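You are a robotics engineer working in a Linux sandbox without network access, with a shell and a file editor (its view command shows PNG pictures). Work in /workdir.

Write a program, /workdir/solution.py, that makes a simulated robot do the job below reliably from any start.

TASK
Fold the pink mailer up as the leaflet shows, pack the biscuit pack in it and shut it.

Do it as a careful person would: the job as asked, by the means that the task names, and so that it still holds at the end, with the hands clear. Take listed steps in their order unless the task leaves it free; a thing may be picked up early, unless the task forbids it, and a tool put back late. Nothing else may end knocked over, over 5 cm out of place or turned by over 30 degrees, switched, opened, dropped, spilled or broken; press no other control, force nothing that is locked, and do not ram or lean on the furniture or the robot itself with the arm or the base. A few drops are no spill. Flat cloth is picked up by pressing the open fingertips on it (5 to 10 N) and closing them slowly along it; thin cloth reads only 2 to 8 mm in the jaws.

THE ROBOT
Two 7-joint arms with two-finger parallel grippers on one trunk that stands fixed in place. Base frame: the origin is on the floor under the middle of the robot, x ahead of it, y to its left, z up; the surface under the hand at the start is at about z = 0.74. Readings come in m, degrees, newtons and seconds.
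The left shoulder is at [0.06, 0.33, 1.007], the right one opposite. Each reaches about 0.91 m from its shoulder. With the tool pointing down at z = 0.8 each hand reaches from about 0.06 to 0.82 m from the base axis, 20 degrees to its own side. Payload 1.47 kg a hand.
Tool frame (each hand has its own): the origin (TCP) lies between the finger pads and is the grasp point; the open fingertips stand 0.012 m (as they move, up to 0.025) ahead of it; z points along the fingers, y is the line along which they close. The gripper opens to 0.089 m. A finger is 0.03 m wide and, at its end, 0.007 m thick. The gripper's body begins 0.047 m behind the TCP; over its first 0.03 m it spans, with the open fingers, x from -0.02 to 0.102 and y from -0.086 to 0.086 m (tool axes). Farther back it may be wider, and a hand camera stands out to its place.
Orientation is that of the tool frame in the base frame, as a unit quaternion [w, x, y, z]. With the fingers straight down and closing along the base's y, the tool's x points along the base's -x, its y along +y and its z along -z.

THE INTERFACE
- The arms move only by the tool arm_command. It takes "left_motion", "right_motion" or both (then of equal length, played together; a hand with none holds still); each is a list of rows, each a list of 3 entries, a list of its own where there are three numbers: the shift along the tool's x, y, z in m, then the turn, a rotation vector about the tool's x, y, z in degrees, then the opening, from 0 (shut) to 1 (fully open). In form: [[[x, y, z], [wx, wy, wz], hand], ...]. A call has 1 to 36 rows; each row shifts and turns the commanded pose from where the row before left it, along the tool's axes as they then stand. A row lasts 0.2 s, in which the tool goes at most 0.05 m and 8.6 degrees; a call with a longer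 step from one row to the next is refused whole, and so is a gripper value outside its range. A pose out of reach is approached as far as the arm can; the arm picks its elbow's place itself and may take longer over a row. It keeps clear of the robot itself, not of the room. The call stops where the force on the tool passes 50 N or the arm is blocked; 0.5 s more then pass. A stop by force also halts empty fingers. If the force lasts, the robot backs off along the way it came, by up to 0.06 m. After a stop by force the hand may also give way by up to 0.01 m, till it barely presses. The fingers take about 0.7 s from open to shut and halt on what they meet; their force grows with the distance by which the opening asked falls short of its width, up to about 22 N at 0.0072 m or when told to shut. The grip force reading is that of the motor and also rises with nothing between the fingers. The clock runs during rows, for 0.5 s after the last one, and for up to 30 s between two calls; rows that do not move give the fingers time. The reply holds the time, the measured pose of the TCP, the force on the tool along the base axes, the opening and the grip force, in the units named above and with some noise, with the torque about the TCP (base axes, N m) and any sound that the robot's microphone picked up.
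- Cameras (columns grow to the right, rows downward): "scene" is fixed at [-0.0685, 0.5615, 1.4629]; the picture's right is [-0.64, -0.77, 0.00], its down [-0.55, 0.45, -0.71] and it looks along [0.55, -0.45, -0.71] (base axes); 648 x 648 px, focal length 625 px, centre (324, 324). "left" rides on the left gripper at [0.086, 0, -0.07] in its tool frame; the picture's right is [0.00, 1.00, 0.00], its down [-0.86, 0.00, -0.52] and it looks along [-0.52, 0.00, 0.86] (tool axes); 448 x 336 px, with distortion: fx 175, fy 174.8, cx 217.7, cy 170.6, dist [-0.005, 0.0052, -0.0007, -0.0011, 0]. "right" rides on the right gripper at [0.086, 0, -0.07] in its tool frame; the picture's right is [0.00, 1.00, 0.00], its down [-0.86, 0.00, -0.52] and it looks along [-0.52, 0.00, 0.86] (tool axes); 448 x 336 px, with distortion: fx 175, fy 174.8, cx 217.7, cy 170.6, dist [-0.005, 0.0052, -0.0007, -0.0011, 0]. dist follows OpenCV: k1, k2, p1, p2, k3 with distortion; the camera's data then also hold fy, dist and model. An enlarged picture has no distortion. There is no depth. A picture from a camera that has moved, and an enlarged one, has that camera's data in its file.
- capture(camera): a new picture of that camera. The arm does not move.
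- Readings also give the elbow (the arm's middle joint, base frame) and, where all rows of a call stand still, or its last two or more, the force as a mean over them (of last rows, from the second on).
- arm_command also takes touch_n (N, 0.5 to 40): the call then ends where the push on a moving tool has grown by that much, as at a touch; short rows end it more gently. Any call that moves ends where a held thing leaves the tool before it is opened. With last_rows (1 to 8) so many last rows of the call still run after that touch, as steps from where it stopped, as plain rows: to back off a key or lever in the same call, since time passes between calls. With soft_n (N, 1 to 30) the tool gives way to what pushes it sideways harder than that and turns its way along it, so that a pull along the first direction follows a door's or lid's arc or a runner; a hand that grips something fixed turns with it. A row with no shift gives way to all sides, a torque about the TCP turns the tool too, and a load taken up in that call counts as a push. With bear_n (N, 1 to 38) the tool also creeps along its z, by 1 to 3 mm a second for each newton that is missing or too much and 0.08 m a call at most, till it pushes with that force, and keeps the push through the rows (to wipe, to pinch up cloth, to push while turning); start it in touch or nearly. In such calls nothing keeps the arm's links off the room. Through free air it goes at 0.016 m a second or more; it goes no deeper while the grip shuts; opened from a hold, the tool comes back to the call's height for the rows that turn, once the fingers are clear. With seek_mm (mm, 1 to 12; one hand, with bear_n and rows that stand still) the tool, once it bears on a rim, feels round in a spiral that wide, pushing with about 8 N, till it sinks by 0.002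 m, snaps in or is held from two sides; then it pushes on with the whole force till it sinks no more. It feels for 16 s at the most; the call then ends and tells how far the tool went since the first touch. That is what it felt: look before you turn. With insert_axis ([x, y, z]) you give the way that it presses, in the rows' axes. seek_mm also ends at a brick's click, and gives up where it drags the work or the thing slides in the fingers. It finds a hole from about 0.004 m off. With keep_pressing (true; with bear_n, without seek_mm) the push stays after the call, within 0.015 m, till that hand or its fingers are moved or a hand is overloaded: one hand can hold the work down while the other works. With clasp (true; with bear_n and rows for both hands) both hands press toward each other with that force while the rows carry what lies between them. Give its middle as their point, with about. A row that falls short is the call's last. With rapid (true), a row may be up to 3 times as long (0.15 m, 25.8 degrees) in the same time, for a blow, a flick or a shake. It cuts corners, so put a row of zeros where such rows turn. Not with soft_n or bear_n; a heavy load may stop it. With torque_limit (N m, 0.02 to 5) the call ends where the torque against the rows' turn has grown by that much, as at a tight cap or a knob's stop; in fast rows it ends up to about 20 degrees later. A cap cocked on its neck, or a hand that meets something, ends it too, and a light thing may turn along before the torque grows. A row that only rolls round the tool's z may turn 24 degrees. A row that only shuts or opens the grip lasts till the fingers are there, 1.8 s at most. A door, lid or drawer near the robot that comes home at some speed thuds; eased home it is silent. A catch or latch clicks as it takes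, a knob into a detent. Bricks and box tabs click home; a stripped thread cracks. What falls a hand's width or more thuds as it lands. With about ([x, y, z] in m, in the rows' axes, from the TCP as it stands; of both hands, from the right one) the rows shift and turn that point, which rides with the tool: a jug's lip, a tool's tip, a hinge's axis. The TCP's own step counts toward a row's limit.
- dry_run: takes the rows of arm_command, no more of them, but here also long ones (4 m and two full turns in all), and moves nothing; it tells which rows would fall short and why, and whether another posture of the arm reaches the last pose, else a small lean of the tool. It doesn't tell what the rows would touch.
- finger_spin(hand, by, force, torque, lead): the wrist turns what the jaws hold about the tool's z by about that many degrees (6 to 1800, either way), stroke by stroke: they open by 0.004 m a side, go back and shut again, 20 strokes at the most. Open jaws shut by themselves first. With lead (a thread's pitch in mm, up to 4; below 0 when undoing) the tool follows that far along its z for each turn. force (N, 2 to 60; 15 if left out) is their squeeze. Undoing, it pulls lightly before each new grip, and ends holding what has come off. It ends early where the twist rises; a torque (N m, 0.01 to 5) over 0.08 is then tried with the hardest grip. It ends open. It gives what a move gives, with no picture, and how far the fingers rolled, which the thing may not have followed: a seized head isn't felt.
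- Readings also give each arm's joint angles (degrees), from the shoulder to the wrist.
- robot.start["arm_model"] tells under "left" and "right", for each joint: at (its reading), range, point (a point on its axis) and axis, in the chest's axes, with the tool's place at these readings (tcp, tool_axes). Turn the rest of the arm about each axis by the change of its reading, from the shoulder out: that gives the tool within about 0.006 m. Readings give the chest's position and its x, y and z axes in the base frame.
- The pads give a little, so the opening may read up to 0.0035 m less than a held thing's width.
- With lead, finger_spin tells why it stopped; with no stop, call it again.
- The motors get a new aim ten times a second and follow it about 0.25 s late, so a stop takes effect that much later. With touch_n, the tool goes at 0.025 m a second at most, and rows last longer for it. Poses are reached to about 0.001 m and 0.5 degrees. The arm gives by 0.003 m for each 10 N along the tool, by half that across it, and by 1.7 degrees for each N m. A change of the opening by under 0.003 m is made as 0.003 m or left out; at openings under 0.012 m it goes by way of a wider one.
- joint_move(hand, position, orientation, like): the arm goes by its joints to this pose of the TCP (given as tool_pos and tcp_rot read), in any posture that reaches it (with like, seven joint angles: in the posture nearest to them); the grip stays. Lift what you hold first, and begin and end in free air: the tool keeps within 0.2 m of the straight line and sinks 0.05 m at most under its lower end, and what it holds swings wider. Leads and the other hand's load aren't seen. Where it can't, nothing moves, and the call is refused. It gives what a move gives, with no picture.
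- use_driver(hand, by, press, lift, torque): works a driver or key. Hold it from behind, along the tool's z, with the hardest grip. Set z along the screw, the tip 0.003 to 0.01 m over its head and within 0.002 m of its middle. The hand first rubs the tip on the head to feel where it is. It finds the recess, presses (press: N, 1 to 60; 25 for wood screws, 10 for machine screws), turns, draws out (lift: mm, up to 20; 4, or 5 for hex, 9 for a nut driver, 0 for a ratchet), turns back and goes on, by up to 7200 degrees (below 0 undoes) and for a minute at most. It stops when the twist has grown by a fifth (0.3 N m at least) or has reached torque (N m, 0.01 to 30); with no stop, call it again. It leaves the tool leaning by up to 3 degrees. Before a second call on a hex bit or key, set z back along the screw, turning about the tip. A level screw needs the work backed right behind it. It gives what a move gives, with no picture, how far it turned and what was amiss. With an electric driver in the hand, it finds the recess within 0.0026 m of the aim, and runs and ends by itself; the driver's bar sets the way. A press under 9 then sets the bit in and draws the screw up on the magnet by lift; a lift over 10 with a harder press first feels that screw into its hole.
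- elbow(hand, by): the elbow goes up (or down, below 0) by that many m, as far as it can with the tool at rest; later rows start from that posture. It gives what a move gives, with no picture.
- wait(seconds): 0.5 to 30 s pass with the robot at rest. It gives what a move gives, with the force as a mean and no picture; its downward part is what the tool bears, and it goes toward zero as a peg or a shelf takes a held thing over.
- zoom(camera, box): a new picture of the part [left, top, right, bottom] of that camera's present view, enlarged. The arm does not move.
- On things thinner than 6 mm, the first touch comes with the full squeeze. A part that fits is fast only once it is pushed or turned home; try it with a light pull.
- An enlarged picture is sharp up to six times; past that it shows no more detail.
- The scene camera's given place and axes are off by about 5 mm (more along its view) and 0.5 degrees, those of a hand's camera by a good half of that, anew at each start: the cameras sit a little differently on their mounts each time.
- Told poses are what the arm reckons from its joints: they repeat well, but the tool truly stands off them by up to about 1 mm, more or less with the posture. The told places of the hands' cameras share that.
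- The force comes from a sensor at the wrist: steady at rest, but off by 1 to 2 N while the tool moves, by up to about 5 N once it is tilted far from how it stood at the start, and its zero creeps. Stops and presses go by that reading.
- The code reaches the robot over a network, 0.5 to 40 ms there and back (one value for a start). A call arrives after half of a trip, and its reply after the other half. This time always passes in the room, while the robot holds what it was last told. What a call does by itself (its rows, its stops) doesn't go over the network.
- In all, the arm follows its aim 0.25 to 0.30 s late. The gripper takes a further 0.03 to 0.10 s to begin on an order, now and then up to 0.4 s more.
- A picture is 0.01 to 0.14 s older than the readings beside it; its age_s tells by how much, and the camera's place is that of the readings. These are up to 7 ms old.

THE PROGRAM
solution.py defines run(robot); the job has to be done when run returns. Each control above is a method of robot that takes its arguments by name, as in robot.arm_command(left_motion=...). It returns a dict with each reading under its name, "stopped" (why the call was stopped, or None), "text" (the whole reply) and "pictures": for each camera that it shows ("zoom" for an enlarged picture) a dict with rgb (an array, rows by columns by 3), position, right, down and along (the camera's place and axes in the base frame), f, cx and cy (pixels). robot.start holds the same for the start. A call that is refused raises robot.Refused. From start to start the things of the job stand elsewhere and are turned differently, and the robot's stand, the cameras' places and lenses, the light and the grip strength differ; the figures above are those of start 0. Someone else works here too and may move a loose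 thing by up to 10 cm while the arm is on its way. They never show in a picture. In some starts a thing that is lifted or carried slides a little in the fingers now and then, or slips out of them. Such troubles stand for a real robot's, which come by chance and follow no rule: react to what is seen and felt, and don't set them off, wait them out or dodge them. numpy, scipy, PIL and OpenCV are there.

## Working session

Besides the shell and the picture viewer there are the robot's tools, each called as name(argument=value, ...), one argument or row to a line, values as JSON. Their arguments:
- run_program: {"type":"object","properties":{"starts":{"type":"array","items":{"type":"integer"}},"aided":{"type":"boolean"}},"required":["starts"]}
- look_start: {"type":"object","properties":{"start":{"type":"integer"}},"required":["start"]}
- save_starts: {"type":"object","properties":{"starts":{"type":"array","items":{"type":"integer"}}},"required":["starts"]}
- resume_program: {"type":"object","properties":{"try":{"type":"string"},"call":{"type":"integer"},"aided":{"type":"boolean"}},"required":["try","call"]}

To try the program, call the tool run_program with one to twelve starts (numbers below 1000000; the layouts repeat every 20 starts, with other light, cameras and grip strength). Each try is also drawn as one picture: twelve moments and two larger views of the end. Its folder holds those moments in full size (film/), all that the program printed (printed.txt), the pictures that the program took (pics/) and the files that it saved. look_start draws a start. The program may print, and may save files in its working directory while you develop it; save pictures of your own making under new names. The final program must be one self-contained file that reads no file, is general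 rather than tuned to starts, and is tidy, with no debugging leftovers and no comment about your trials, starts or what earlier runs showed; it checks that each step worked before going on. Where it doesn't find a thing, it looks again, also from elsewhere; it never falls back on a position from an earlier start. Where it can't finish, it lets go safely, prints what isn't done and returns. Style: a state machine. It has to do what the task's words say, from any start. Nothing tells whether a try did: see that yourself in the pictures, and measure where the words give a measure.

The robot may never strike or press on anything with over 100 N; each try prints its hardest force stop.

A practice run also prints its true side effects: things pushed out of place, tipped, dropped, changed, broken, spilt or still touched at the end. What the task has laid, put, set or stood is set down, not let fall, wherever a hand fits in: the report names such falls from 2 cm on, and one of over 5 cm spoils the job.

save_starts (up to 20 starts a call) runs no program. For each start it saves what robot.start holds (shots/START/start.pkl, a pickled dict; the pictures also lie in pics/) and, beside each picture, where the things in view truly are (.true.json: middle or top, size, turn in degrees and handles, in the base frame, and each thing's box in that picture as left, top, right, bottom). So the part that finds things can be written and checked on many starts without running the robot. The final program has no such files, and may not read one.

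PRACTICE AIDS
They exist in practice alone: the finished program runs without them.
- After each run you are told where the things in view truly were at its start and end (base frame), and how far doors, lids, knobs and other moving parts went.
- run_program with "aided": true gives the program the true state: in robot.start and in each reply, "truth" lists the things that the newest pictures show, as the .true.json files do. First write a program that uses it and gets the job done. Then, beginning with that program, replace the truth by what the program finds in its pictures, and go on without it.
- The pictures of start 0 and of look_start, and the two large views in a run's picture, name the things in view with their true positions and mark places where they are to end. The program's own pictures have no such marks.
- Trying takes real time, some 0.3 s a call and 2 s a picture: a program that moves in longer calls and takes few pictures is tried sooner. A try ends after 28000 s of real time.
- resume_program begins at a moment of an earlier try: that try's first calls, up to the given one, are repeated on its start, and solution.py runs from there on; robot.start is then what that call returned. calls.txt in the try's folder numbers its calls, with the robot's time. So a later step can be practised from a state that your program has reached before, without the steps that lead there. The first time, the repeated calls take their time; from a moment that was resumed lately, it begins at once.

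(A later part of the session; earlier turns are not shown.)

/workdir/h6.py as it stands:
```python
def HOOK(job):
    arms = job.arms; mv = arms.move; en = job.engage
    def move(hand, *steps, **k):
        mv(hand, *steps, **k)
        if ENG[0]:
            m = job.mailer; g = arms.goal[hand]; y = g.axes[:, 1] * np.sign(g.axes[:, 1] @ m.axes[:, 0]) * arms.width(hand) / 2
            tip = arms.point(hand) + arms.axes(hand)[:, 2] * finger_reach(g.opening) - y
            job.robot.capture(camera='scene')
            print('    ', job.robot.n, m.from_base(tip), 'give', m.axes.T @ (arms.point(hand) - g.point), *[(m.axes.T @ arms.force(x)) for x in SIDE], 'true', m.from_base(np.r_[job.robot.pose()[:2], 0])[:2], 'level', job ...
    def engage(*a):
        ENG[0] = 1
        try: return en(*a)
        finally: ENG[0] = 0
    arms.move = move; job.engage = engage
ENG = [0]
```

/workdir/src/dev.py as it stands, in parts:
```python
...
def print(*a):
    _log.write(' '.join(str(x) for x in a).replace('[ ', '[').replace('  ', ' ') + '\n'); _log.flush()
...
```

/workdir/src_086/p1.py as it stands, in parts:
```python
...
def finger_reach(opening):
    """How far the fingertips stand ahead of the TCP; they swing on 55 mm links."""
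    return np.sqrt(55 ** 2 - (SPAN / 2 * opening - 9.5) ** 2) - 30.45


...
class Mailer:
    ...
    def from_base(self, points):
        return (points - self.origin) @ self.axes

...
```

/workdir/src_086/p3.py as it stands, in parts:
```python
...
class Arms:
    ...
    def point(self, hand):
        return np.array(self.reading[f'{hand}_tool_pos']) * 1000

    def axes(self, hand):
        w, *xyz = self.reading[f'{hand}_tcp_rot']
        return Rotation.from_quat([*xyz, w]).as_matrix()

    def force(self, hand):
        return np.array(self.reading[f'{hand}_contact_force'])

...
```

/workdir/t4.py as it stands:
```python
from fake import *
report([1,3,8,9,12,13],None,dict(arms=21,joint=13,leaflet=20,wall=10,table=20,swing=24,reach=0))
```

resume_program(
  try="089_start208",
  call=62,
  aided=true,
)

```text
start 208: the program ran to its end; ended at 82 s after 0 calls; force stops 1, the hardest at 50 N; side effects: mailer is still touched; picture: runs/090_start208/film.png
truly, at the start (base frame, m): pink mailer middle [0.312, 0.044, 0.741], turned -94.0 degrees; biscuit pack middle [0.453, -0.262, 0.75], turned -165.0 degrees; pink mailer inside top [0.316, 0.044, 0.743], turned -94.0 degrees; pink mailer left lid wing middle [0.475, 0.135, 0.741], turned to 0.0 degrees (shut 90.0, open 0.0); pink mailer lid middle [0.468, 0.034, 0.741], turned to -0.0 degrees (shut 90.0, open 0.0); pink mailer left back ear middle [0.397, 0.152, 0.741], turned to 0.0 degrees (shut 90.0, open 0.0); pink mailer back wall middle [0.391, 0.039, 0.741], turned to -0.0 degrees (shut 90.0, open 0.0); pink mailer right back ear middle [0.382, -0.073, 0.741], turned to 0.0 degrees (shut 90.0, open 0.0); pink mailer tuck flap middle [0.541, 0.029, 0.741], turned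 to -0.0 degrees (shut 90.0, open 0.0); pink mailer right lid wing middle [0.462, -0.067, 0.741], turned to 0.0 degrees (shut 90.0, open 0.0); pink mailer right inner wall middle [0.3, -0.134, 0.741], turned to 0.0 degrees (shut 90.0, open 0.0); pink mailer right wall top middle [0.302, -0.105, 0.741], turned to 0.0 degrees (shut 90.0, open 0.0); pink mailer left outer wall middle [0.32, 0.164, 0.741], turned to -0.0 degrees (shut 90.0, open 0.0); pink mailer right outer wall middle [0.304, -0.075, 0.741], turned to -0.0 degrees (shut 90.0, open 0.0); pink mailer left wall top middle [0.322, 0.194, 0.741], turned to 0.0 degrees (shut 90.0, open 0.0); pink mailer left inner wall middle [0.324, 0.223, 0.741], turned to 0.0 degrees (shut 90.0, open 0.0)
truly, at the end (base frame, m): pink mailer middle [0.313, 0.044, 0.741], turned -93.0 degrees; biscuit pack middle [0.453, -0.262, 0.75], turned -165.0 degrees; pink mailer inside top [0.317, 0.044, 0.743], turned -93.0 degrees; pink mailer right front ear middle [0.23, -0.064, 0.742], turned to 0.0 degrees (shut 90.0, open 0.0); pink mailer front wall middle [0.235, 0.048, 0.742], turned to 0.6 degrees (shut 90.0, open 0.0); pink mailer back wall middle [0.391, 0.04, 0.75], turned to 18.0 degrees (shut 90.0, open 0.0); pink mailer right outer wall middle [0.307, -0.076, 0.742], turned to 0.4 degrees (shut 90.0, open 0.0); pink mailer right back ear middle [0.383, -0.073, 0.749], turned to 0.6 degrees (shut 90.0, open 0.0); pink mailer right wall top middle [0.305, -0.106, 0.742], turned to -0.0 degrees (shut 90.0, open 0.0); pink mailer lid middle [0.464, 0.036, 0.774], turned to -0.1 degrees (shut 90.0, open 0.0); pink mailer right inner wall middle [0.304, -0.135, 0.742], turned to -0.0 degrees (shut 90.0, open 0.0);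 pink mailer right lid wing middle [0.46, -0.065, 0.774], turned to 0.3 degrees (shut 90.0, open 0.0); pink mailer left back ear middle [0.395, 0.153, 0.749], turned to 0.1 degrees (shut 90.0, open 0.0); pink mailer left outer wall middle [0.32, 0.164, 0.742], turned to 0.4 degrees (shut 90.0, open 0.0); pink mailer left front ear middle [0.242, 0.161, 0.742], turned to -0.0 degrees (shut 90.0, open 0.0); pink mailer left lid wing middle [0.471, 0.137, 0.774], turned to 0.0 degrees (shut 90.0, open 0.0)
truly, parts that move: pink mailer left lid wing turns from 90 (shut) to 0 (open) degrees: 0 at the start, 0 to 0 on the way, 0 at the end; pink mailer lid turns from 90 (shut) to 0 (open) degrees: -0 at the start, -0.1 to 0.2 on the way, -0.1 at the end; pink mailer left back ear turns from 90 (shut) to 0 (open) degrees: 0 at the start, 0 to 0.1 on the way, 0.1 at the end; pink mailer back wall turns from 90 (shut) to 0 (open) degrees: -0 at the start, -0 to 50.1 on the way, 18 at the end; pink mailer right back ear turns from 90 (shut) to 0 (open) degrees: 0 at the start, -0.2 to 0.6 on the way, 0.6 at the end; pink mailer tuck flap turns from 90 (shut) to 0 (open) degrees: -0 at the start, -0 to -0 on the way, -0 at the end; pink mailer right lid wing turns from 90 (shut) to 0 (open) degrees: 0 at the start, 0 to 0.3 on the way, 0.3 at the end; pink mailer right inner wall turns from 90 (shut) to 0 (open) degrees: 0 at the start, 0 to 0 on the way, -0 at the end
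left_tool_pos [ 0.334 -0.001  0.764]
left_tcp_rot [ 0.329  0.887 -0.31  -0.101]
left_contact_force [-1.3  0.8  1. ]
left_wrist_torque [-0.06 -0.03  0.13]
left_width 0.0
left_gripper_force 0.2
left_joint angles [ 26.4  20.3   8.8 133.9  58.8  45.  -53.8]
left_elbow [0.191 0.256 1.264]
right_tool_pos [ 0.224 -0.016  0.766]
right_tcp_rot [0.037 0.722 0.69  0.034]
right_contact_force [ 0.4  0.  -0.1]
right_wrist_torque [0.   0.07 0.01]
right_width 0.044
right_gripper_force 0.0
right_joint angles [ 59.4   3.    3.6 154.4 -15.4  21.  -10. ]
right_elbow [ 0.092 -0.27   1.297]
right joints allow a turn about the tool's z of [ 180. -160.]
```

```bash
cd /workdir; cat > h7.py <<'P'
_H6 = HOOK
def HOOK(job):
    _H6(job); arms = job.arms; mv = arms.move
    def move(hand, *steps, **k):
        mv(hand, *steps, **k)
        if STATE[0] == ('press_lid',) and k.get('speed') == 50:
            job.robot.capture(camera='scene'); m = job.mailer
            print('    press', m.from_base(arms.point(hand) + arms.axes(hand)[:, 2] * finger_reach(0)), m.axes.T @ arms.force(hand), job.robot.ang['lid'])
    arms.move = move
P
./B "$(cat h6.py)" "$(cat h7.py)"; export OMP_NUM_THREADS=1; timeout 500 python t4.py | tail
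```

```text
multiprocessing.pool.RemoteTraceback: 
"""
Traceback (most recent call last):
  File "/workdir/fake.py", line 163, in _go
    def _go(k,until): return FakeJob(k).go_all(until)
                             ~~~~~~~~~~~~~~~~~^^^^^^^
  File "/workdir/fake.py", line 154, in go_all
    state=getattr(s,state[0])(*state[1:])
  File "<string>", line 1154, in crease_back
  File "<string>", line 1045, in lift_edge
TypeError: FakeJob.engage() takes 4 positional arguments but 5 were given
"""

The above exception was the direct cause of the following exception:

Traceback (most recent call last):
  File "/workdir/t4.py", line 2, in <module>
    report([1,3,8,9,12,13],None,dict(arms=21,joint=13,leaflet=20,wall=10,table=20,swing=24,reach=0))
    ~~~~~~^^^^^^^^^^^^^^^^^^^^^^^^^^^^^^^^^^^^^^^^^^^^^^^^^^^^^^^^^^^^^^^^^^^^^^^^^^^^^^^^^^^^^^^^^^
  File "/workdir/fake.py", line 158, in report
    with Pool(2) as p: logs=p.starmap(_go,[(k,until) for k in starts])
                            ~~~~~~~~~^^^^^^^^^^^^^^^^^^^^^^^^^^^^^^^^^
TypeError: FakeJob.engage() takes 4 positional arguments but 5 were given
```

run_program(
  starts=[212,209,205,208],
  aided=true,
)

```text
start 212: the program ran to its end; ended at 647 s after 318 calls; force stops 0; side effects: none; picture: runs/091_start212/film.png
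truly, at the start (base frame, m): pink mailer middle [0.32, 0.181, 0.741], turned -101.0 degrees; biscuit pack middle [0.486, -0.204, 0.75], turned -151.0 degrees; pink mailer inside top [0.324, 0.18, 0.743], turned -101.0 degrees; pink mailer right lid wing middle [0.454, 0.05, 0.741], turned to 0.0 degrees (shut 90.0, open 0.0); pink mailer right back ear middle [0.374, 0.055, 0.741], turned to 0.0 degrees (shut 90.0, open 0.0); mailer leaflet middle [0.715, 0.08, 0.873], turned -90.0 degrees; pink mailer right inner wall middle [0.285, 0.005, 0.741], turned to 0.0 degrees (shut 90.0, open 0.0); pink mailer right wall top middle [0.291, 0.034, 0.741], turned to 0.0 degrees (shut 90.0, open 0.0); pink mailer tuck flap middle [0.546, 0.135, 0.741], turned to -0.0 degrees (shut 90.0, open 0.0); pink mailer right outer wall middle [0.296, 0.063, 0.741], turned to -0.0 degrees (shut 90.0, open 0.0); pink mailer lid middle [0.474, 0.15, 0.741], turned to -0.0 degrees (shut 90.0, open 0.0); tea towel middle [0.62, -0.377, 0.761], its own corners [[0.642, -0.292, 0.741], [0.565, -0.399, 0.741], [0.573, -0.462, 0.755], [0.71, -0.321, 0.741]], 23% lying open; pink mailer back wall middle [0.398, 0.165, 0.741], turned to -0.0 degrees (shut 90.0, open 0.0); pink mailer left inner wall middle [0.356, 0.356, 0.741], turned to 0.0 degrees (shut 90.0, open 0.0); pink mailer left back ear middle [0.419, 0.276, 0.741], turned to 0.0 degrees (shut 90.0, open 0.0); pink mailer left wall top middle [0.35, 0.327, 0.741], turned to 0.0 degrees (shut 90.0, open 0.0)
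truly, at the end (base frame, m): pink mailer middle [0.385, 0.206, 0.741], turned -115.0 degrees; pink mailer inside top [0.389, 0.204, 0.743], turned -115.0 degrees; pink mailer left wall top middle [0.423, 0.288, 0.795], turned to 81.0 degrees (shut 90.0, open 0.0); pink mailer left front ear middle [0.395, 0.3, 0.767], turned to 89.4 degrees (shut 90.0, open 0.0); pink mailer left outer wall middle [0.424, 0.291, 0.768], turned to 89.5 degrees (shut 90.0, open 0.0); pink mailer left inner wall middle [0.421, 0.285, 0.77], turned to 98.2 degrees (shut 90.0, open 0.0); pink mailer left lid wing middle [0.42, 0.28, 0.773], turned to 92.1 degrees (shut 90.0, open 0.0); pink mailer left back ear middle [0.449, 0.276, 0.766], turned to 89.5 degrees (shut 90.0, open 0.0); pink mailer lid middle [0.386, 0.206, 0.792], turned to 91.5 degrees (shut 90.0, open 0.0); pink mailer front wall middle [0.337, 0.228, 0.768], turned to 89.3 degrees (shut 90.0, open 0.0); pink mailer tuck flap middle [0.34, 0.227, 0.767], turned to 88.0 degrees (shut 90.0, open 0.0); pink mailer right wall top middle [0.347, 0.124, 0.795], turned to 80.9 degrees (shut 90.0, open 0.0); pink mailer right back ear middle [0.374, 0.112, 0.766], turned to 89.5 degrees (shut 90.0, open 0.0); pink mailer back wall middle [0.432, 0.184, 0.768], turned to 91.1 degrees (shut 90.0, open 0.0); pink mailer right outer wall middle [0.346, 0.121, 0.768], turned to 89.5 degrees (shut 90.0, open 0.0); pink mailer right inner wall middle [0.349, 0.127, 0.77], turned to 98.3 degrees (shut 90.0, open 0.0)
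truly, parts that move: pink mailer right lid wing turns from 90 (shut) to 0 (open) degrees: 0 at the start, 0 to 161.7 on the way, 93.8 at the end; pink mailer right back ear turns from 90 (shut) to 0 (open) degrees: 0 at the start, -44.5 to 165.3 on the way, 89.5 at the end; pink mailer right inner wall turns from 90 (shut) to 0 (open) degrees: 0 at the start, 0 to 109.4 on the way, 98.3 at the end; pink mailer right wall top turns from 90 (shut) to 0 (open) degrees: 0 at the start, 0 to 98.3 on the way, 80.9 at the end; pink mailer tuck flap turns from 90 (shut) to 0 (open) degrees: -0 at the start, -0 to 97.4 on the way, 88 at the end; pink mailer right outer wall turns from 90 (shut) to 0 (open) degrees: -0 at the start, -0.1 to 90.4 on the way, 89.5 at the end; pink mailer lid turns from 90 (shut) to 0 (open) degrees: -0 at the start, -48.7 to 91.5 on the way, 91.5 at the end; pink mailer back wall turns from 90 (shut) to 0 (open) degrees: -0 at the start, -0 to 152.5 on the way, 91.1 at the end

start 209: the program ran to its end; ended at 654 s after 317 calls; force stops 0; side effects: none; picture: runs/091_start209/film.png
truly, at the start (base frame, m): pink mailer middle [0.309, 0.113, 0.741], turned -87.0 degrees; biscuit pack middle [0.44, -0.208, 0.75], turned -22.0 degrees; pink mailer inside top [0.313, 0.114, 0.743], turned -87.0 degrees; pink mailer right lid wing middle [0.472, 0.021, 0.741], turned to 0.0 degrees (shut 90.0, open 0.0); pink mailer right back ear middle [0.393, 0.005, 0.741], turned to 0.0 degrees (shut 90.0, open 0.0); pink mailer right inner wall middle [0.319, -0.065, 0.741], turned to 0.0 degrees (shut 90.0, open 0.0); pink mailer right wall top middle [0.317, -0.036, 0.741], turned to 0.0 degrees (shut 90.0, open 0.0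); pink mailer right outer wall middle [0.316, -0.006, 0.741], turned to -0.0 degrees (shut 90.0, open 0.0); pink mailer left back ear middle [0.381, 0.23, 0.741], turned to 0.0 degrees (shut 90.0, open 0.0); pink mailer left lid wing middle [0.461, 0.223, 0.741], turned to 0.0 degrees (shut 90.0, open 0.0); mailer leaflet middle [0.753, 0.014, 0.873], turned -89.0 degrees; pink mailer left outer wall middle [0.303, 0.233, 0.741], turned to -0.0 degrees (shut 90.0, open 0.0); pink mailer left wall top middle [0.302, 0.263, 0.741], turned to 0.0 degrees (shut 90.0, open 0.0); pink mailer left inner wall middle [0.3, 0.292, 0.741], turned to 0.0 degrees (shut 90.0, open 0.0); pink mailer back wall middle [0.388, 0.118, 0.741], turned to -0.0 degrees (shut 90.0, open 0.0); pink mailer lid middle [0.466, 0.122, 0.741], turned to -0.0 degrees (shut 90.0, open 0.0)
truly, at the end (base frame, m): pink mailer middle [0.388, 0.206, 0.741], turned -117.0 degrees; biscuit pack middle [0.383, 0.209, 0.753], turned -117.0 degrees; pink mailer inside top [0.391, 0.204, 0.743], turned -117.0 degrees; pink mailer left wall top middle [0.429, 0.286, 0.795], turned to 80.9 degrees (shut 90.0, open 0.0); pink mailer left front ear middle [0.402, 0.299, 0.767], turned to 89.4 degrees (shut 90.0, open 0.0); pink mailer left outer wall middle [0.431, 0.289, 0.768], turned to 89.5 degrees (shut 90.0, open 0.0); pink mailer left inner wall middle [0.427, 0.282, 0.77], turned to 98.2 degrees (shut 90.0, open 0.0); pink mailer left lid wing middle [0.425, 0.277, 0.773], turned to 93.7 degrees (shut 90.0, open 0.0); pink mailer left back ear middle [0.455, 0.272, 0.766], turned to 89.5 degrees (shut 90.0, open 0.0); pink mailer lid middle [0.388, 0.205, 0.792], turned to 91.5 degrees (shut 90.0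, open 0.0); pink mailer front wall middle [0.341, 0.23, 0.768], turned to 89.3 degrees (shut 90.0, open 0.0); pink mailer tuck flap middle [0.344, 0.228, 0.767], turned to 88.0 degrees (shut 90.0, open 0.0); pink mailer right wall top middle [0.346, 0.125, 0.795], turned to 80.9 degrees (shut 90.0, open 0.0); pink mailer right back ear middle [0.372, 0.112, 0.766], turned to 89.5 degrees (shut 90.0, open 0.0); pink mailer back wall middle [0.434, 0.182, 0.768], turned to 91.1 degrees (shut 90.0, open 0.0); pink mailer right outer wall middle [0.345, 0.122, 0.768], turned to 89.5 degrees (shut 90.0, open 0.0)
truly, parts that move: pink mailer right lid wing turns from 90 (shut) to 0 (open) degrees: 0 at the start, 0 to 161.8 on the way, 93.9 at the end; pink mailer right back ear turns from 90 (shut) to 0 (open) degrees: 0 at the start, -46.7 to 163.3 on the way, 89.5 at the end; pink mailer right inner wall turns from 90 (shut) to 0 (open) degrees: 0 at the start, 0 to 109.8 on the way, 98.3 at the end; pink mailer right wall top turns from 90 (shut) to 0 (open) degrees: 0 at the start, 0 to 98.8 on the way, 80.9 at the end; pink mailer right outer wall turns from 90 (shut) to 0 (open) degrees: -0 at the start, -0.2 to 90.6 on the way, 89.5 at the end; pink mailer left back ear turns from 90 (shut) to 0 (open) degrees: 0 at the start, -46.7 to 161.8 on the way, 89.5 at the end; pink mailer left lid wing turns from 90 (shut) to 0 (open) degrees: 0 at the start, 0 to 161.6 on the way, 93.7 at the end; pink mailer left outer wall turns from 90 (shut) to 0 (open) degrees: -0 at the start, -0 to 90.6 on the way, 89.5 at the end

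start 205: the program ran to its end; ended at 680 s after 323 calls; force stops 0; side effects: none; picture: runs/091_start205/film.png
truly, at the start (base frame, m): pink mailer middle [0.34, 0.161, 0.741], turned -86.0 degrees; biscuit pack middle [0.497, -0.123, 0.75], turned 128.0 degrees; pink mailer inside top [0.344, 0.161, 0.743], turned -86.0 degrees; pink mailer left back ear middle [0.41, 0.278, 0.741], turned to 0.0 degrees (shut 90.0, open 0.0); pink mailer left outer wall middle [0.332, 0.281, 0.741], turned to -0.0 degrees (shut 90.0, open 0.0); pink mailer left wall top middle [0.33, 0.31, 0.741], turned to 0.0 degrees (shut 90.0, open 0.0); pink mailer back wall middle [0.419, 0.166, 0.741], turned to -0.0 degrees (shut 90.0, open 0.0); pink mailer left lid wing middle [0.49, 0.272, 0.741], turned to 0.0 degrees (shut 90.0, open 0.0); pink mailer left inner wall middle [0.328, 0.34, 0.741], turned to 0.0 degrees (shut 90.0, open 0.0); pink mailer left front ear middle [0.255, 0.268, 0.741], turned to -0.0 degrees (shut 90.0, open 0.0); pink mailer lid middle [0.496, 0.171, 0.741], turned to -0.0 degrees (shut 90.0, open 0.0); pink mailer right inner wall middle [0.351, -0.018, 0.741], turned to 0.0 degrees (shut 90.0, open 0.0); pink mailer front wall middle [0.261, 0.156, 0.741], turned to -0.0 degrees (shut 90.0, open 0.0); pink mailer right wall top middle [0.349, 0.011, 0.741], turned to 0.0 degrees (shut 90.0, open 0.0); pink mailer right outer wall middle [0.347, 0.041, 0.741], turned to -0.0 degrees (shut 90.0, open 0.0); pink mailer tuck flap middle [0.569, 0.176, 0.741], turned to -0.0 degrees (shut 90.0, open 0.0)
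truly, at the end (base frame, m): pink mailer middle [0.386, 0.208, 0.741], turned -121.0 degrees; biscuit pack middle [0.383, 0.214, 0.753], turned 58.0 degrees; pink mailer inside top [0.389, 0.206, 0.743], turned -121.0 degrees; pink mailer left wall top middle [0.432, 0.285, 0.795], turned to 81.1 degrees (shut 90.0, open 0.0); pink mailer left front ear middle [0.407, 0.301, 0.767], turned to 89.4 degrees (shut 90.0, open 0.0); pink mailer left outer wall middle [0.434, 0.288, 0.768], turned to 89.5 degrees (shut 90.0, open 0.0); pink mailer left inner wall middle [0.431, 0.282, 0.77], turned to 98.0 degrees (shut 90.0, open 0.0); pink mailer left lid wing middle [0.428, 0.277, 0.773], turned to 92.7 degrees (shut 90.0, open 0.0); pink mailer left back ear middle [0.457, 0.27, 0.766], turned to 89.5 degrees (shut 90.0, open 0.0); pink mailer lid middle [0.386, 0.208, 0.792], turned to 91.5 degrees (shut 90.0, open 0.0); pink mailer front wall middle [0.341, 0.235, 0.768], turned to 89.3 degrees (shut 90.0, open 0.0); pink mailer tuck flap middle [0.343, 0.234, 0.767], turned to 88.0 degrees (shut 90.0, open 0.0); pink mailer right wall top middle [0.34, 0.131, 0.795], turned to 80.8 degrees (shut 90.0, open 0.0); pink mailer right back ear middle [0.365, 0.116, 0.766], turned to 89.5 degrees (shut 90.0, open 0.0); pink mailer back wall middle [0.431, 0.181, 0.768], turned to 91.1 degrees (shut 90.0, open 0.0); pink mailer right outer wall middle [0.338, 0.128, 0.768], turned to 89.5 degrees (shut 90.0, open 0.0)
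truly, parts that move: pink mailer left back ear turns from 90 (shut) to 0 (open) degrees: 0 at the start, -48.1 to 158.7 on the way, 89.5 at the end; pink mailer left outer wall turns from 90 (shut) to 0 (open) degrees: -0 at the start, -0 to 90.5 on the way, 89.5 at the end; pink mailer left wall top turns from 90 (shut) to 0 (open) degrees: 0 at the start, 0 to 99 on the way, 81.1 at the end; pink mailer back wall turns from 90 (shut) to 0 (open) degrees: -0 at the start, -0 to 153.4 on the way, 91.1 at the end; pink mailer left lid wing turns from 90 (shut) to 0 (open) degrees: 0 at the start, 0 to 159.9 on the way, 92.7 at the end; pink mailer left inner wall turns from 90 (shut) to 0 (open) degrees: 0 at the start, 0 to 109.3 on the way, 98 at the end; pink mailer left front ear turns from 90 (shut) to 0 (open) degrees: -0 at the start, -17 to 161.1 on the way, 89.4 at the end; pink mailer lid turns from 90 (shut) to 0 (open) degrees: -0 at the start, -49.4 to 91.5 on the way, 91.5 at the end

start 208: the program ran to its end; ended at 845 s after 430 calls; force stops 2, the hardest at 50 N; side effects: none; picture: runs/091_start208/film.png
truly, at the start (base frame, m): pink mailer middle [0.312, 0.044, 0.741], turned -94.0 degrees; biscuit pack middle [0.453, -0.262, 0.75], turned -165.0 degrees; pink mailer inside top [0.316, 0.044, 0.743], turned -94.0 degrees; pink mailer left lid wing middle [0.475, 0.135, 0.741], turned to 0.0 degrees (shut 90.0, open 0.0); pink mailer lid middle [0.468, 0.034, 0.741], turned to -0.0 degrees (shut 90.0, open 0.0); pink mailer left back ear middle [0.397, 0.152, 0.741], turned to 0.0 degrees (shut 90.0, open 0.0); pink mailer back wall middle [0.391, 0.039, 0.741], turned to -0.0 degrees (shut 90.0, open 0.0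); pink mailer right back ear middle [0.382, -0.073, 0.741], turned to 0.0 degrees (shut 90.0, open 0.0); pink mailer tuck flap middle [0.541, 0.029, 0.741], turned to -0.0 degrees (shut 90.0, open 0.0); pink mailer right lid wing middle [0.462, -0.067, 0.741], turned to 0.0 degrees (shut 90.0, open 0.0); pink mailer right inner wall middle [0.3, -0.134, 0.741], turned to 0.0 degrees (shut 90.0, open 0.0); pink mailer right wall top middle [0.302, -0.105, 0.741], turned to 0.0 degrees (shut 90.0, open 0.0); pink mailer left outer wall middle [0.32, 0.164, 0.741], turned to -0.0 degrees (shut 90.0, open 0.0); pink mailer right outer wall middle [0.304, -0.075, 0.741], turned to -0.0 degrees (shut 90.0, open 0.0); pink mailer left wall top middle [0.322, 0.194, 0.741], turned to 0.0 degrees (shut 90.0, open 0.0); pink mailer left inner wall middle [0.324, 0.223, 0.741], turned to 0.0 degrees (shut 90.0, open 0.0)
truly, at the end (base frame, m): pink mailer middle [0.389, 0.205, 0.741], turned -115.0 degrees; biscuit pack middle [0.385, 0.205, 0.753], turned -114.0 degrees; pink mailer inside top [0.393, 0.203, 0.743], turned -115.0 degrees; pink mailer left wall top middle [0.427, 0.287, 0.795], turned to 80.9 degrees (shut 90.0, open 0.0); pink mailer left front ear middle [0.399, 0.299, 0.767], turned to 89.4 degrees (shut 90.0, open 0.0); pink mailer left outer wall middle [0.428, 0.29, 0.768], turned to 89.5 degrees (shut 90.0, open 0.0); pink mailer left inner wall middle [0.425, 0.284, 0.77], turned to 98.2 degrees (shut 90.0, open 0.0); pink mailer left lid wing middle [0.423, 0.278, 0.773], turned to 95.0 degrees (shut 90.0, open 0.0); pink mailer left back ear middle [0.453, 0.275, 0.766], turned to 89.5 degrees (shut 90.0, open 0.0); pink mailer lid middle [0.39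, 0.205, 0.792], turned to 91.5 degrees (shut 90.0, open 0.0); pink mailer front wall middle [0.341, 0.227, 0.768], turned to 89.3 degrees (shut 90.0, open 0.0); pink mailer tuck flap middle [0.344, 0.226, 0.767], turned to 88.0 degrees (shut 90.0, open 0.0); pink mailer right wall top middle [0.352, 0.123, 0.795], turned to 80.6 degrees (shut 90.0, open 0.0); pink mailer right back ear middle [0.378, 0.111, 0.766], turned to 89.5 degrees (shut 90.0, open 0.0); pink mailer back wall middle [0.436, 0.183, 0.768], turned to 91.1 degrees (shut 90.0, open 0.0); pink mailer right outer wall middle [0.35, 0.12, 0.768], turned to 89.5 degrees (shut 90.0, open 0.0)
truly, parts that move: pink mailer left lid wing turns from 90 (shut) to 0 (open) degrees: 0 at the start, 0 to 163.9 on the way, 95 at the end; pink mailer lid turns from 90 (shut) to 0 (open) degrees: -0 at the start, -49.4 to 91.5 on the way, 91.5 at the end; pink mailer left back ear turns from 90 (shut) to 0 (open) degrees: 0 at the start, -37 to 163.7 on the way, 89.5 at the end; pink mailer back wall turns from 90 (shut) to 0 (open) degrees: -0 at the start, -0 to 150.6 on the way, 91.1 at the end; pink mailer right back ear turns from 90 (shut) to 0 (open) degrees: 0 at the start, -37 to 163.1 on the way, 89.5 at the end; pink mailer tuck flap turns from 90 (shut) to 0 (open) degrees: -0 at the start, -0 to 98.5 on the way, 88 at the end; pink mailer right lid wing turns from 90 (shut) to 0 (open) degrees: 0 at the start, 0 to 162.2 on the way, 94.1 at the end; pink mailer right inner wall turns from 90 (shut) to 0 (open) degrees: 0 at the start, 0 to 109.7 on the way, 98.5 at the end
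```

```bash
cd /workdir; for s in 212 209 205 208; do echo "--- $s"; f=runs/091_start$s/log.txt; grep "give\|Setback\|STOP\|BAD\|== crease" $f | grep -v None | cut -c1-110; sed -n '/== shut/,$p' $f | cut -c1-130; done
```

```text
--- 212
== crease_back call 20 t=24
   38 [-93.2 -66.6 12.1] give [0.2 -0.5 0.1] [3.1 -2. 24. ] [-0.3 -0.2 -0.2] true [-0.8 1.1] level 0.102770354
   40 [-107.1 -66.   4.7] give [-0.2 -0.  0.2] [3. -2. 24.] [-0.2 -0.1 0.2] true [-0.8 1.1] level 0.1027703545
   42 [-104.6 -66.   0.5] give [-5.4 -0.  1.1] [3.3 -1.8 23.5] [-7.5 -1.5 3.1] true [-0.8 1.1] level 0.1027703
   44 [-104.4 -66.1  0.5] give [-6.5 -0.1 1.1] [3.2 -1.9 23.4] [-8.6 -0.1 2.5] true [-0.8 1.1] level 0.1027703
== crease_front call 55 t=68
   59 [-106.4 -66.4  4.1] give [0.4 -0.4 -0.4] [3.9 -2. 26.8] [-0.3 -0.2 0.3] true [-0.6 0.2] level 0.10277035
   61 [-104.3 -65.4  0.5] give [-8.1 0.6 1.2] [3.8 -1.7 26.6] [-10.1  0.6  2.3] true [-0.6 0.2] level 0.102770
   63 [-104.2 -65.3  0.4] give [-10.1  0.7  1.1] [4.2 -1.7 26.3] [-12.9 -1.1  3.1] true [-0.6 0.2] level 0.102
== shut call 288 t=578
 look 290 392 202 -25 e[1.1 1. 0.1] 2456/446 L=-26-2 T=54+3
== press_lid call 302 t=613
 look 307 385 206 -25 e[0.8 -0.2 0.5] 2871/284 L=84+2 T=95+4?
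  press [-27.  -0.1 53.1] [-2.2 0.3 9.3] 91.5
 look 314 385 206 -25 e[1. 0.2 0.5] 2979/192 L=92+2 T=88-6
The mailer is folded, packed and shut.
end t=647 385 206 -25 t0 B=91 F=89 LBE=90 LFE=89 LI=98 LO=90 LT=81 LW=92 L=92 RBE=90 RFE=89 RI=98 RO=90 RT=81 RW=94 T=88
--- 209
== crease_back call 20 t=30
   38 [-93.8 -66.6 11.6] give [-0.7 -0.5 -0.4] [2.3 -0.1 25.6] [0.4 0.5 0.1] true [-0.4 1.8] level 0.302770354
   40 [-106.7 -66.   4.3] give [-0.1 0. -0.4] [2.2 -0.3 26.1] [-0.2 0.2 0. ] true [-0.4 1.8] level 0.302770354
   42 [-104.6 -65.4  0.4] give [-5.6 0.6 0.8] [2.3 -0.2 25.7] [-9.2 0.5 4.8] true [-0.4 1.8] level 0.302770354
== crease_front call 55 t=76
   59 [-106.9 -66.3  4.4] give [-0.4 -0.2 -0.3] [3.6 -1. 28. ] [0.2 0.6 -0.2] true [-0.2 1.2] level 0.30277035
   61 [-104.1 -65.3  0.2] give [-7.8 0.7 0.7] [4.1 -0.9 27.7] [-14.  -0.9  6.4] true [-0.2 1.2] level 0.302770
 STOP 178 stopped in row 19 (right hand): the held thing left the tool; the commanded pose is now the measured
== shut call 287 t=587
 look 289 390 203 -26 e[-0.2 -0.4 -0.6] 2470/463 L=-26-2 T=55+3
== press_lid call 301 t=622
 look 306 387 206 -27 e[0.4 -0.8 -0.4] 3013/190 L=91+2 T=88-5
  press [-26.6  0.4 53.6] [-2.6 -0.8 9.6] 91.5
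 look 313 388 206 -27 e[0.4 -1. -0.4] 3010/199 L=92+2 T=88+2?
The mailer is folded, packed and shut.
end t=654 388 206 -27 t0 B=91 F=89 LBE=90 LFE=89 LI=98 LO=90 LT=81 LW=94 L=92 RBE=90 RFE=89 RI=98 RO=90 RT=81 RW=94 T=88
--- 205
== crease_back call 20 t=28
   38 [-93.6 -67.2 12. ] give [-0.2 -1.2 0. ] [3.1 -1.5 24.6] [0.  0.1 -0.1] true [-1.2 1. ] level -0.49722964
   40 [-106.9 -65.9  4.2] give [-0.  0.1 0.3] [3. -1.3 25.1] [-0.1 0.2 0. ] true [-1.2 1. ] level -0.497229645
   42 [-104.  -65.6  -0.4] give [-4.8 0.4 0.8] [3.2 -1.6 25. ] [-7.2 -0.1 3.8] true [-1.2 1. ] level -0.497229
   44 [-103.7 -65.6  -0.6] give [-5.8 0.5 0.7] [3.2 -1.4 24.9] [-9.3 -1.6 5.1] true [-1.2 1. ] level -0.497229
== crease_front call 55 t=71
   59 [-107.3 -66.5  3.1] give [-0.4 -0.5 -0.8] [4. -0.8 27.9] [0. 0.2 0. ] true [-0.8 1.1] level -0.497229645
   61 [-103.7 -64.7  -0.8] give [-7.  1.3 0.5] [4.7 -1. 27.3] [-11.8 -1.2  4.8] true [-0.8 1.1] level -0.49722
== shut call 291 t=603
 look 293 391 203 -30 e[0.2 0.2 -1. ] 2419/469 L=-26-1 T=55+2
== press_lid call 305 t=642
 look 310 386 208 -31 e[-0.1 1.1 -0.9] 2996/300 L=86+2 T=94+11?
  press [-26.8 -0.4 52.8] [-0.7 0.  8.2] 91.5
 look 319 386 208 -31 e[0.5 0.7 -0.9] 3051/236 L=92+2 T=88+2?
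The mailer is folded, packed and shut.
end t=680 386 208 -31 t0 B=91 F=89 LBE=90 LFE=89 LI=98 LO=90 LT=81 LW=93 L=92 RBE=90 RFE=89 RI=98 RO=90 RT=81 RW=94 T=88
--- 208
== crease_back call 20 t=29
   41 [-94. -66.4 11.9] give [-0.6 -0.3 -0.1] [3.2 -0.2 25.1] [0.3 0.1 -0.2] true [-0.3 0.1] level 0.202770354
   43 [-107.1 -65.9  5. ] give [-0.2 0.1 0.4] [3.3 -0.3 25. ] [0.1 0. 0. ] true [-0.3 0.1] level 0.20277035458
   45 [-106.8 -65.  -0.1] give [-6.8 0.9 0.5] [3.4 -0.3 24.8] [-14.1 -0.2  6.3] true [-0.3 0.1] level 0.202770
== crease_front call 57 t=77
   61 [-107.7 -65.8  4.6] give [-0.7 0.2 0. ] [3.4 0.4 26. ] [0.4 0.2 0. ] true [0.3 0.4] level 0.202770354586
 STOP 62 stopped in row 12 (right hand): the force on the tool passed its limit at 50 N (the readings are from
Setback in "crease front": stopped in row 12 (right hand): the force on the tool passed its limit at 50 N (the
== crease_front call 82 t=114
   96 [-106.3 -66.   4.9] give [-0.6 -0.  0.3] [3.3 -0.3 26.2] [0.5 0. 0. ] true [-0.3 -0.3] level 0.202770354
   98 [-105.1 -65.8  0. ] give [-8.7 0.2 0.7] [3.8 -0.1 25.6] [-16.8 -0.  7.4] true [-0.3 -0.3] level 0.202770
 STOP 99 stopped in row 3 (left hand): the force on the tool passed its limit at 50 N (the readings are from a
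Setback in "crease front": stopped in row 3 (left hand): the force on the tool passed its limit at 50 N (the r
== crease_front call 119 t=170
   133 [-108.1 -66.2  4.7] give [0.1 -0.2 0.1] [4.5 -0.2 27. ] [0.6 0.2 0.1] true [0.3 -0.5] level 0.202770354
   135 [-104.9 -65.8  0.1] give [-9.4 0.3 0.8] [5. -0.2 26.5] [-18.8 -0.6  8.4] true [0.3 -0.5] level 0.202770
 STOP 348 stopped in row 4 (right hand): the held thing left the tool; the commanded pose is now the measured 
Setback in "pack": stopped in row 4 (right hand): the held thing left the tool; the commanded pose is now the 
== shut call 400 t=776
 look 402 394 204 -25 e[1.1 -0.  0.9] 2522/452 L=-26-1 T=55+2
== press_lid call 414 t=810
 look 419 389 205 -25 e[1.1 0.7 0.9] 2952/267 L=86+2 T=94+14?
  press [-26.2 -0.1 53.1] [-1.6 0.2 8.9] 91.5
 look 426 389 205 -25 e[0.9 0.3 0.9] 3007/216 L=92+2 T=88+26?
The mailer is folded, packed and shut.
end t=845 389 205 -25 t0 B=91 F=89 LBE=90 LFE=89 LI=98 LO=90 LT=81 LW=95 L=92 RBE=90 RFE=90 RI=98 RO=90 RT=81 RW=94 T=88
```

```bash
cd /workdir; cat > solution.py <<'P'
import numpy as np
from scipy.spatial.transform import Rotation as R
np.set_printoptions(precision=1, suppress=True, linewidth=200)
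def run(robot):
    r = robot.arm_command(right_motion=[[[0,0,0],[0,0,0],.5]])
    w,*q = r['right_tcp_rot']; A = R.from_quat([*q,w]).as_matrix()
    h = np.radians(-3.5); u = np.array([np.cos(h), np.sin(h), 0]); z = np.array([0,0,1.])
    def show(t, r): print(t, *[x for s in ('left','right') for x in (np.array(r[s+'_tool_pos'])*1000, np.array(r[s+'_contact_force']))], r['right_width'], (r['stopped'] or '')[:40])
    def go(d, n=1):
        r = robot.arm_command(right_motion=[[(A.T@d/1000/n).tolist(),[0,0,0],.5]]*n); show('', r); return r
    show('s', r)
    go(-5*z, 3)
    for i in range(7):
        if go(2*u)['stopped']: break
    for i in range(5): go(0*u, 2)
    robot.zoom(camera='right', box=[130,130,330,330]); robot.capture(camera='scene'); robot.capture(camera='right'); robot.capture(camera='left')
P
```

```text
(no output)
```

resume_program(
  try="091_start208",
  call=61,
)

```text
start 208: the program ran to its end; ended at 94 s after 18 calls; force stops 0; side effects: wood bench is still touched; mailer is still touched; picture: runs/092_start208/film.png
truly, at the start (base frame, m): pink mailer middle [0.312, 0.044, 0.741], turned -94.0 degrees; biscuit pack middle [0.453, -0.262, 0.75], turned -165.0 degrees; pink mailer inside top [0.316, 0.044, 0.743], turned -94.0 degrees; pink mailer left lid wing middle [0.475, 0.135, 0.741], turned to 0.0 degrees (shut 90.0, open 0.0); pink mailer lid middle [0.468, 0.034, 0.741], turned to -0.0 degrees (shut 90.0, open 0.0); pink mailer left back ear middle [0.397, 0.152, 0.741], turned to 0.0 degrees (shut 90.0, open 0.0); pink mailer back wall middle [0.391, 0.039, 0.741], turned to -0.0 degrees (shut 90.0, open 0.0); pink mailer right back ear middle [0.382, -0.073, 0.741], turned to 0.0 degrees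 (shut 90.0, open 0.0); pink mailer tuck flap middle [0.541, 0.029, 0.741], turned to -0.0 degrees (shut 90.0, open 0.0); pink mailer right lid wing middle [0.462, -0.067, 0.741], turned to 0.0 degrees (shut 90.0, open 0.0); pink mailer right inner wall middle [0.3, -0.134, 0.741], turned to 0.0 degrees (shut 90.0, open 0.0); pink mailer right wall top middle [0.302, -0.105, 0.741], turned to 0.0 degrees (shut 90.0, open 0.0); pink mailer left outer wall middle [0.32, 0.164, 0.741], turned to -0.0 degrees (shut 90.0, open 0.0); pink mailer right outer wall middle [0.304, -0.075, 0.741], turned to -0.0 degrees (shut 90.0, open 0.0); pink mailer left wall top middle [0.322, 0.194, 0.741], turned to 0.0 degrees (shut 90.0, open 0.0); pink mailer left inner wall middle [0.324, 0.223, 0.741], turned to 0.0 degrees (shut 90.0, open 0.0)
truly, at the end (base frame, m): pink mailer middle [0.31, 0.045, 0.741], turned -94.0 degrees; biscuit pack middle [0.453, -0.262, 0.75], turned -165.0 degrees; pink mailer inside top [0.314, 0.044, 0.743], turned -94.0 degrees; pink mailer right front ear middle [0.226, -0.063, 0.742], turned to 0.0 degrees (shut 90.0, open 0.0); pink mailer back wall middle [0.388, 0.04, 0.75], turned to 18.2 degrees (shut 90.0, open 0.0); pink mailer front wall middle [0.232, 0.049, 0.742], turned to 1.1 degrees (shut 90.0, open 0.0); pink mailer right outer wall middle [0.303, -0.075, 0.742], turned to 0.6 degrees (shut 90.0, open 0.0); pink mailer right back ear middle [0.38, -0.073, 0.75], turned to 0.6 degrees (shut 90.0, open 0.0); pink mailer right wall top middle [0.301, -0.105, 0.742], turned to -0.0 degrees (shut 90.0, open 0.0); pink mailer lid middle [0.461, 0.035, 0.774], turned to -0.0 degrees (shut 90.0, open 0.0); pink mailer right lid wing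 middle [0.456, -0.066, 0.774], turned to 0.3 degrees (shut 90.0, open 0.0); pink mailer right inner wall middle [0.299, -0.134, 0.742], turned to -0.0 degrees (shut 90.0, open 0.0); pink mailer left back ear middle [0.394, 0.152, 0.749], turned to 0.1 degrees (shut 90.0, open 0.0); pink mailer left outer wall middle [0.318, 0.164, 0.742], turned to 0.6 degrees (shut 90.0, open 0.0); pink mailer left front ear middle [0.24, 0.162, 0.742], turned to -0.0 degrees (shut 90.0, open 0.0); pink mailer left lid wing middle [0.468, 0.136, 0.774], turned to 0.1 degrees (shut 90.0, open 0.0)
truly, parts that move: pink mailer left lid wing turns from 90 (shut) to 0 (open) degrees: 0 at the start, 0 to 0.1 on the way, 0.1 at the end; pink mailer lid turns from 90 (shut) to 0 (open) degrees: -0 at the start, -0 to 0.2 on the way, -0 at the end; pink mailer left back ear turns from 90 (shut) to 0 (open) degrees: 0 at the start, 0 to 0.1 on the way, 0.1 at the end; pink mailer back wall turns from 90 (shut) to 0 (open) degrees: -0 at the start, -0 to 50.6 on the way, 18.2 at the end; pink mailer right back ear turns from 90 (shut) to 0 (open) degrees: 0 at the start, -0.3 to 0.6 on the way, 0.6 at the end; pink mailer tuck flap turns from 90 (shut) to 0 (open) degrees: -0 at the start, -0 to -0 on the way, -0 at the end; pink mailer right lid wing turns from 90 (shut) to 0 (open) degrees: 0 at the start, 0 to 0.3 on the way, 0.3 at the end; pink mailer right inner wall turns from 90 (shut) to 0 (open) degrees: 0 at the start, 0 to 0 on the way, -0 at the end
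s [333.7  -0.1 763.3] [ 3.4  0.2 25.9] [219.  -16.7 770.2] [0.4 0.2 0. ] 0.0449 
 [333.7  -0.1 763.3] [ 3.4  0.4 26.2] [218.9 -17.  765.8] [-2.4 -0.3  2.4] 0.0452 
 [333.7  -0.1 763.3] [ 3.5  0.3 25.9] [218.7 -16.8 765.3] [-6.3 -0.8  3.5] 0.046 
 [333.6  -0.1 763.3] [ 3.5  0.2 25.9] [218.5 -16.6 765.1] [-11.2   0.7   3.2] 0.0468 
 [333.6  -0.1 763.3] [ 3.5  0.1 25.9] [218.8 -16.6 765. ] [-13.6   1.4   3.6] 0.0472 
 [333.5  -0.1 763.3] [ 3.6  0.2 25.7] [219.6 -16.4 764.9] [-16.9   2.    4.6] 0.0484 
 [333.5  -0.1 763.3] [ 3.6  0.  25.5] [219.9 -16.3 764.8] [-20.6   2.1   5.4] 0.0488 
 [333.5  -0.1 763.3] [ 3.7  0.  25.4] [220.2 -16.3 764.7] [-22.6   1.1   6.9] 0.0491 
 [333.5  -0.1 763.3] [ 3.7  0.  25.5] [220.7 -16.1 764.5] [-25.5   3.    4.5] 0.0495 
 [333.4  -0.1 763.3] [ 3.7  0.1 25.6] [220.7 -16.1 764.5] [-25.6   2.9   4.9] 0.0499 
 [333.4  -0.1 763.3] [ 3.6  0.  25.5] [220.7 -16.1 764.5] [-25.6   3.    4.7] 0.0499 
 [333.3  -0.1 763.3] [ 3.5  0.1 25.5] [220.7 -16.1 764.5] [-25.7   2.9   4.7] 0.0499 
 [333.3  -0.1 763.3] [ 3.5  0.2 25.7] [220.7 -16.1 764.5] [-25.7   2.9   4.9] 0.0499 
 [333.3  -0.1 763.3] [ 3.5  0.1 25.6] [220.7 -16.1 764.5] [-25.7   2.9   4.7] 0.0499
```

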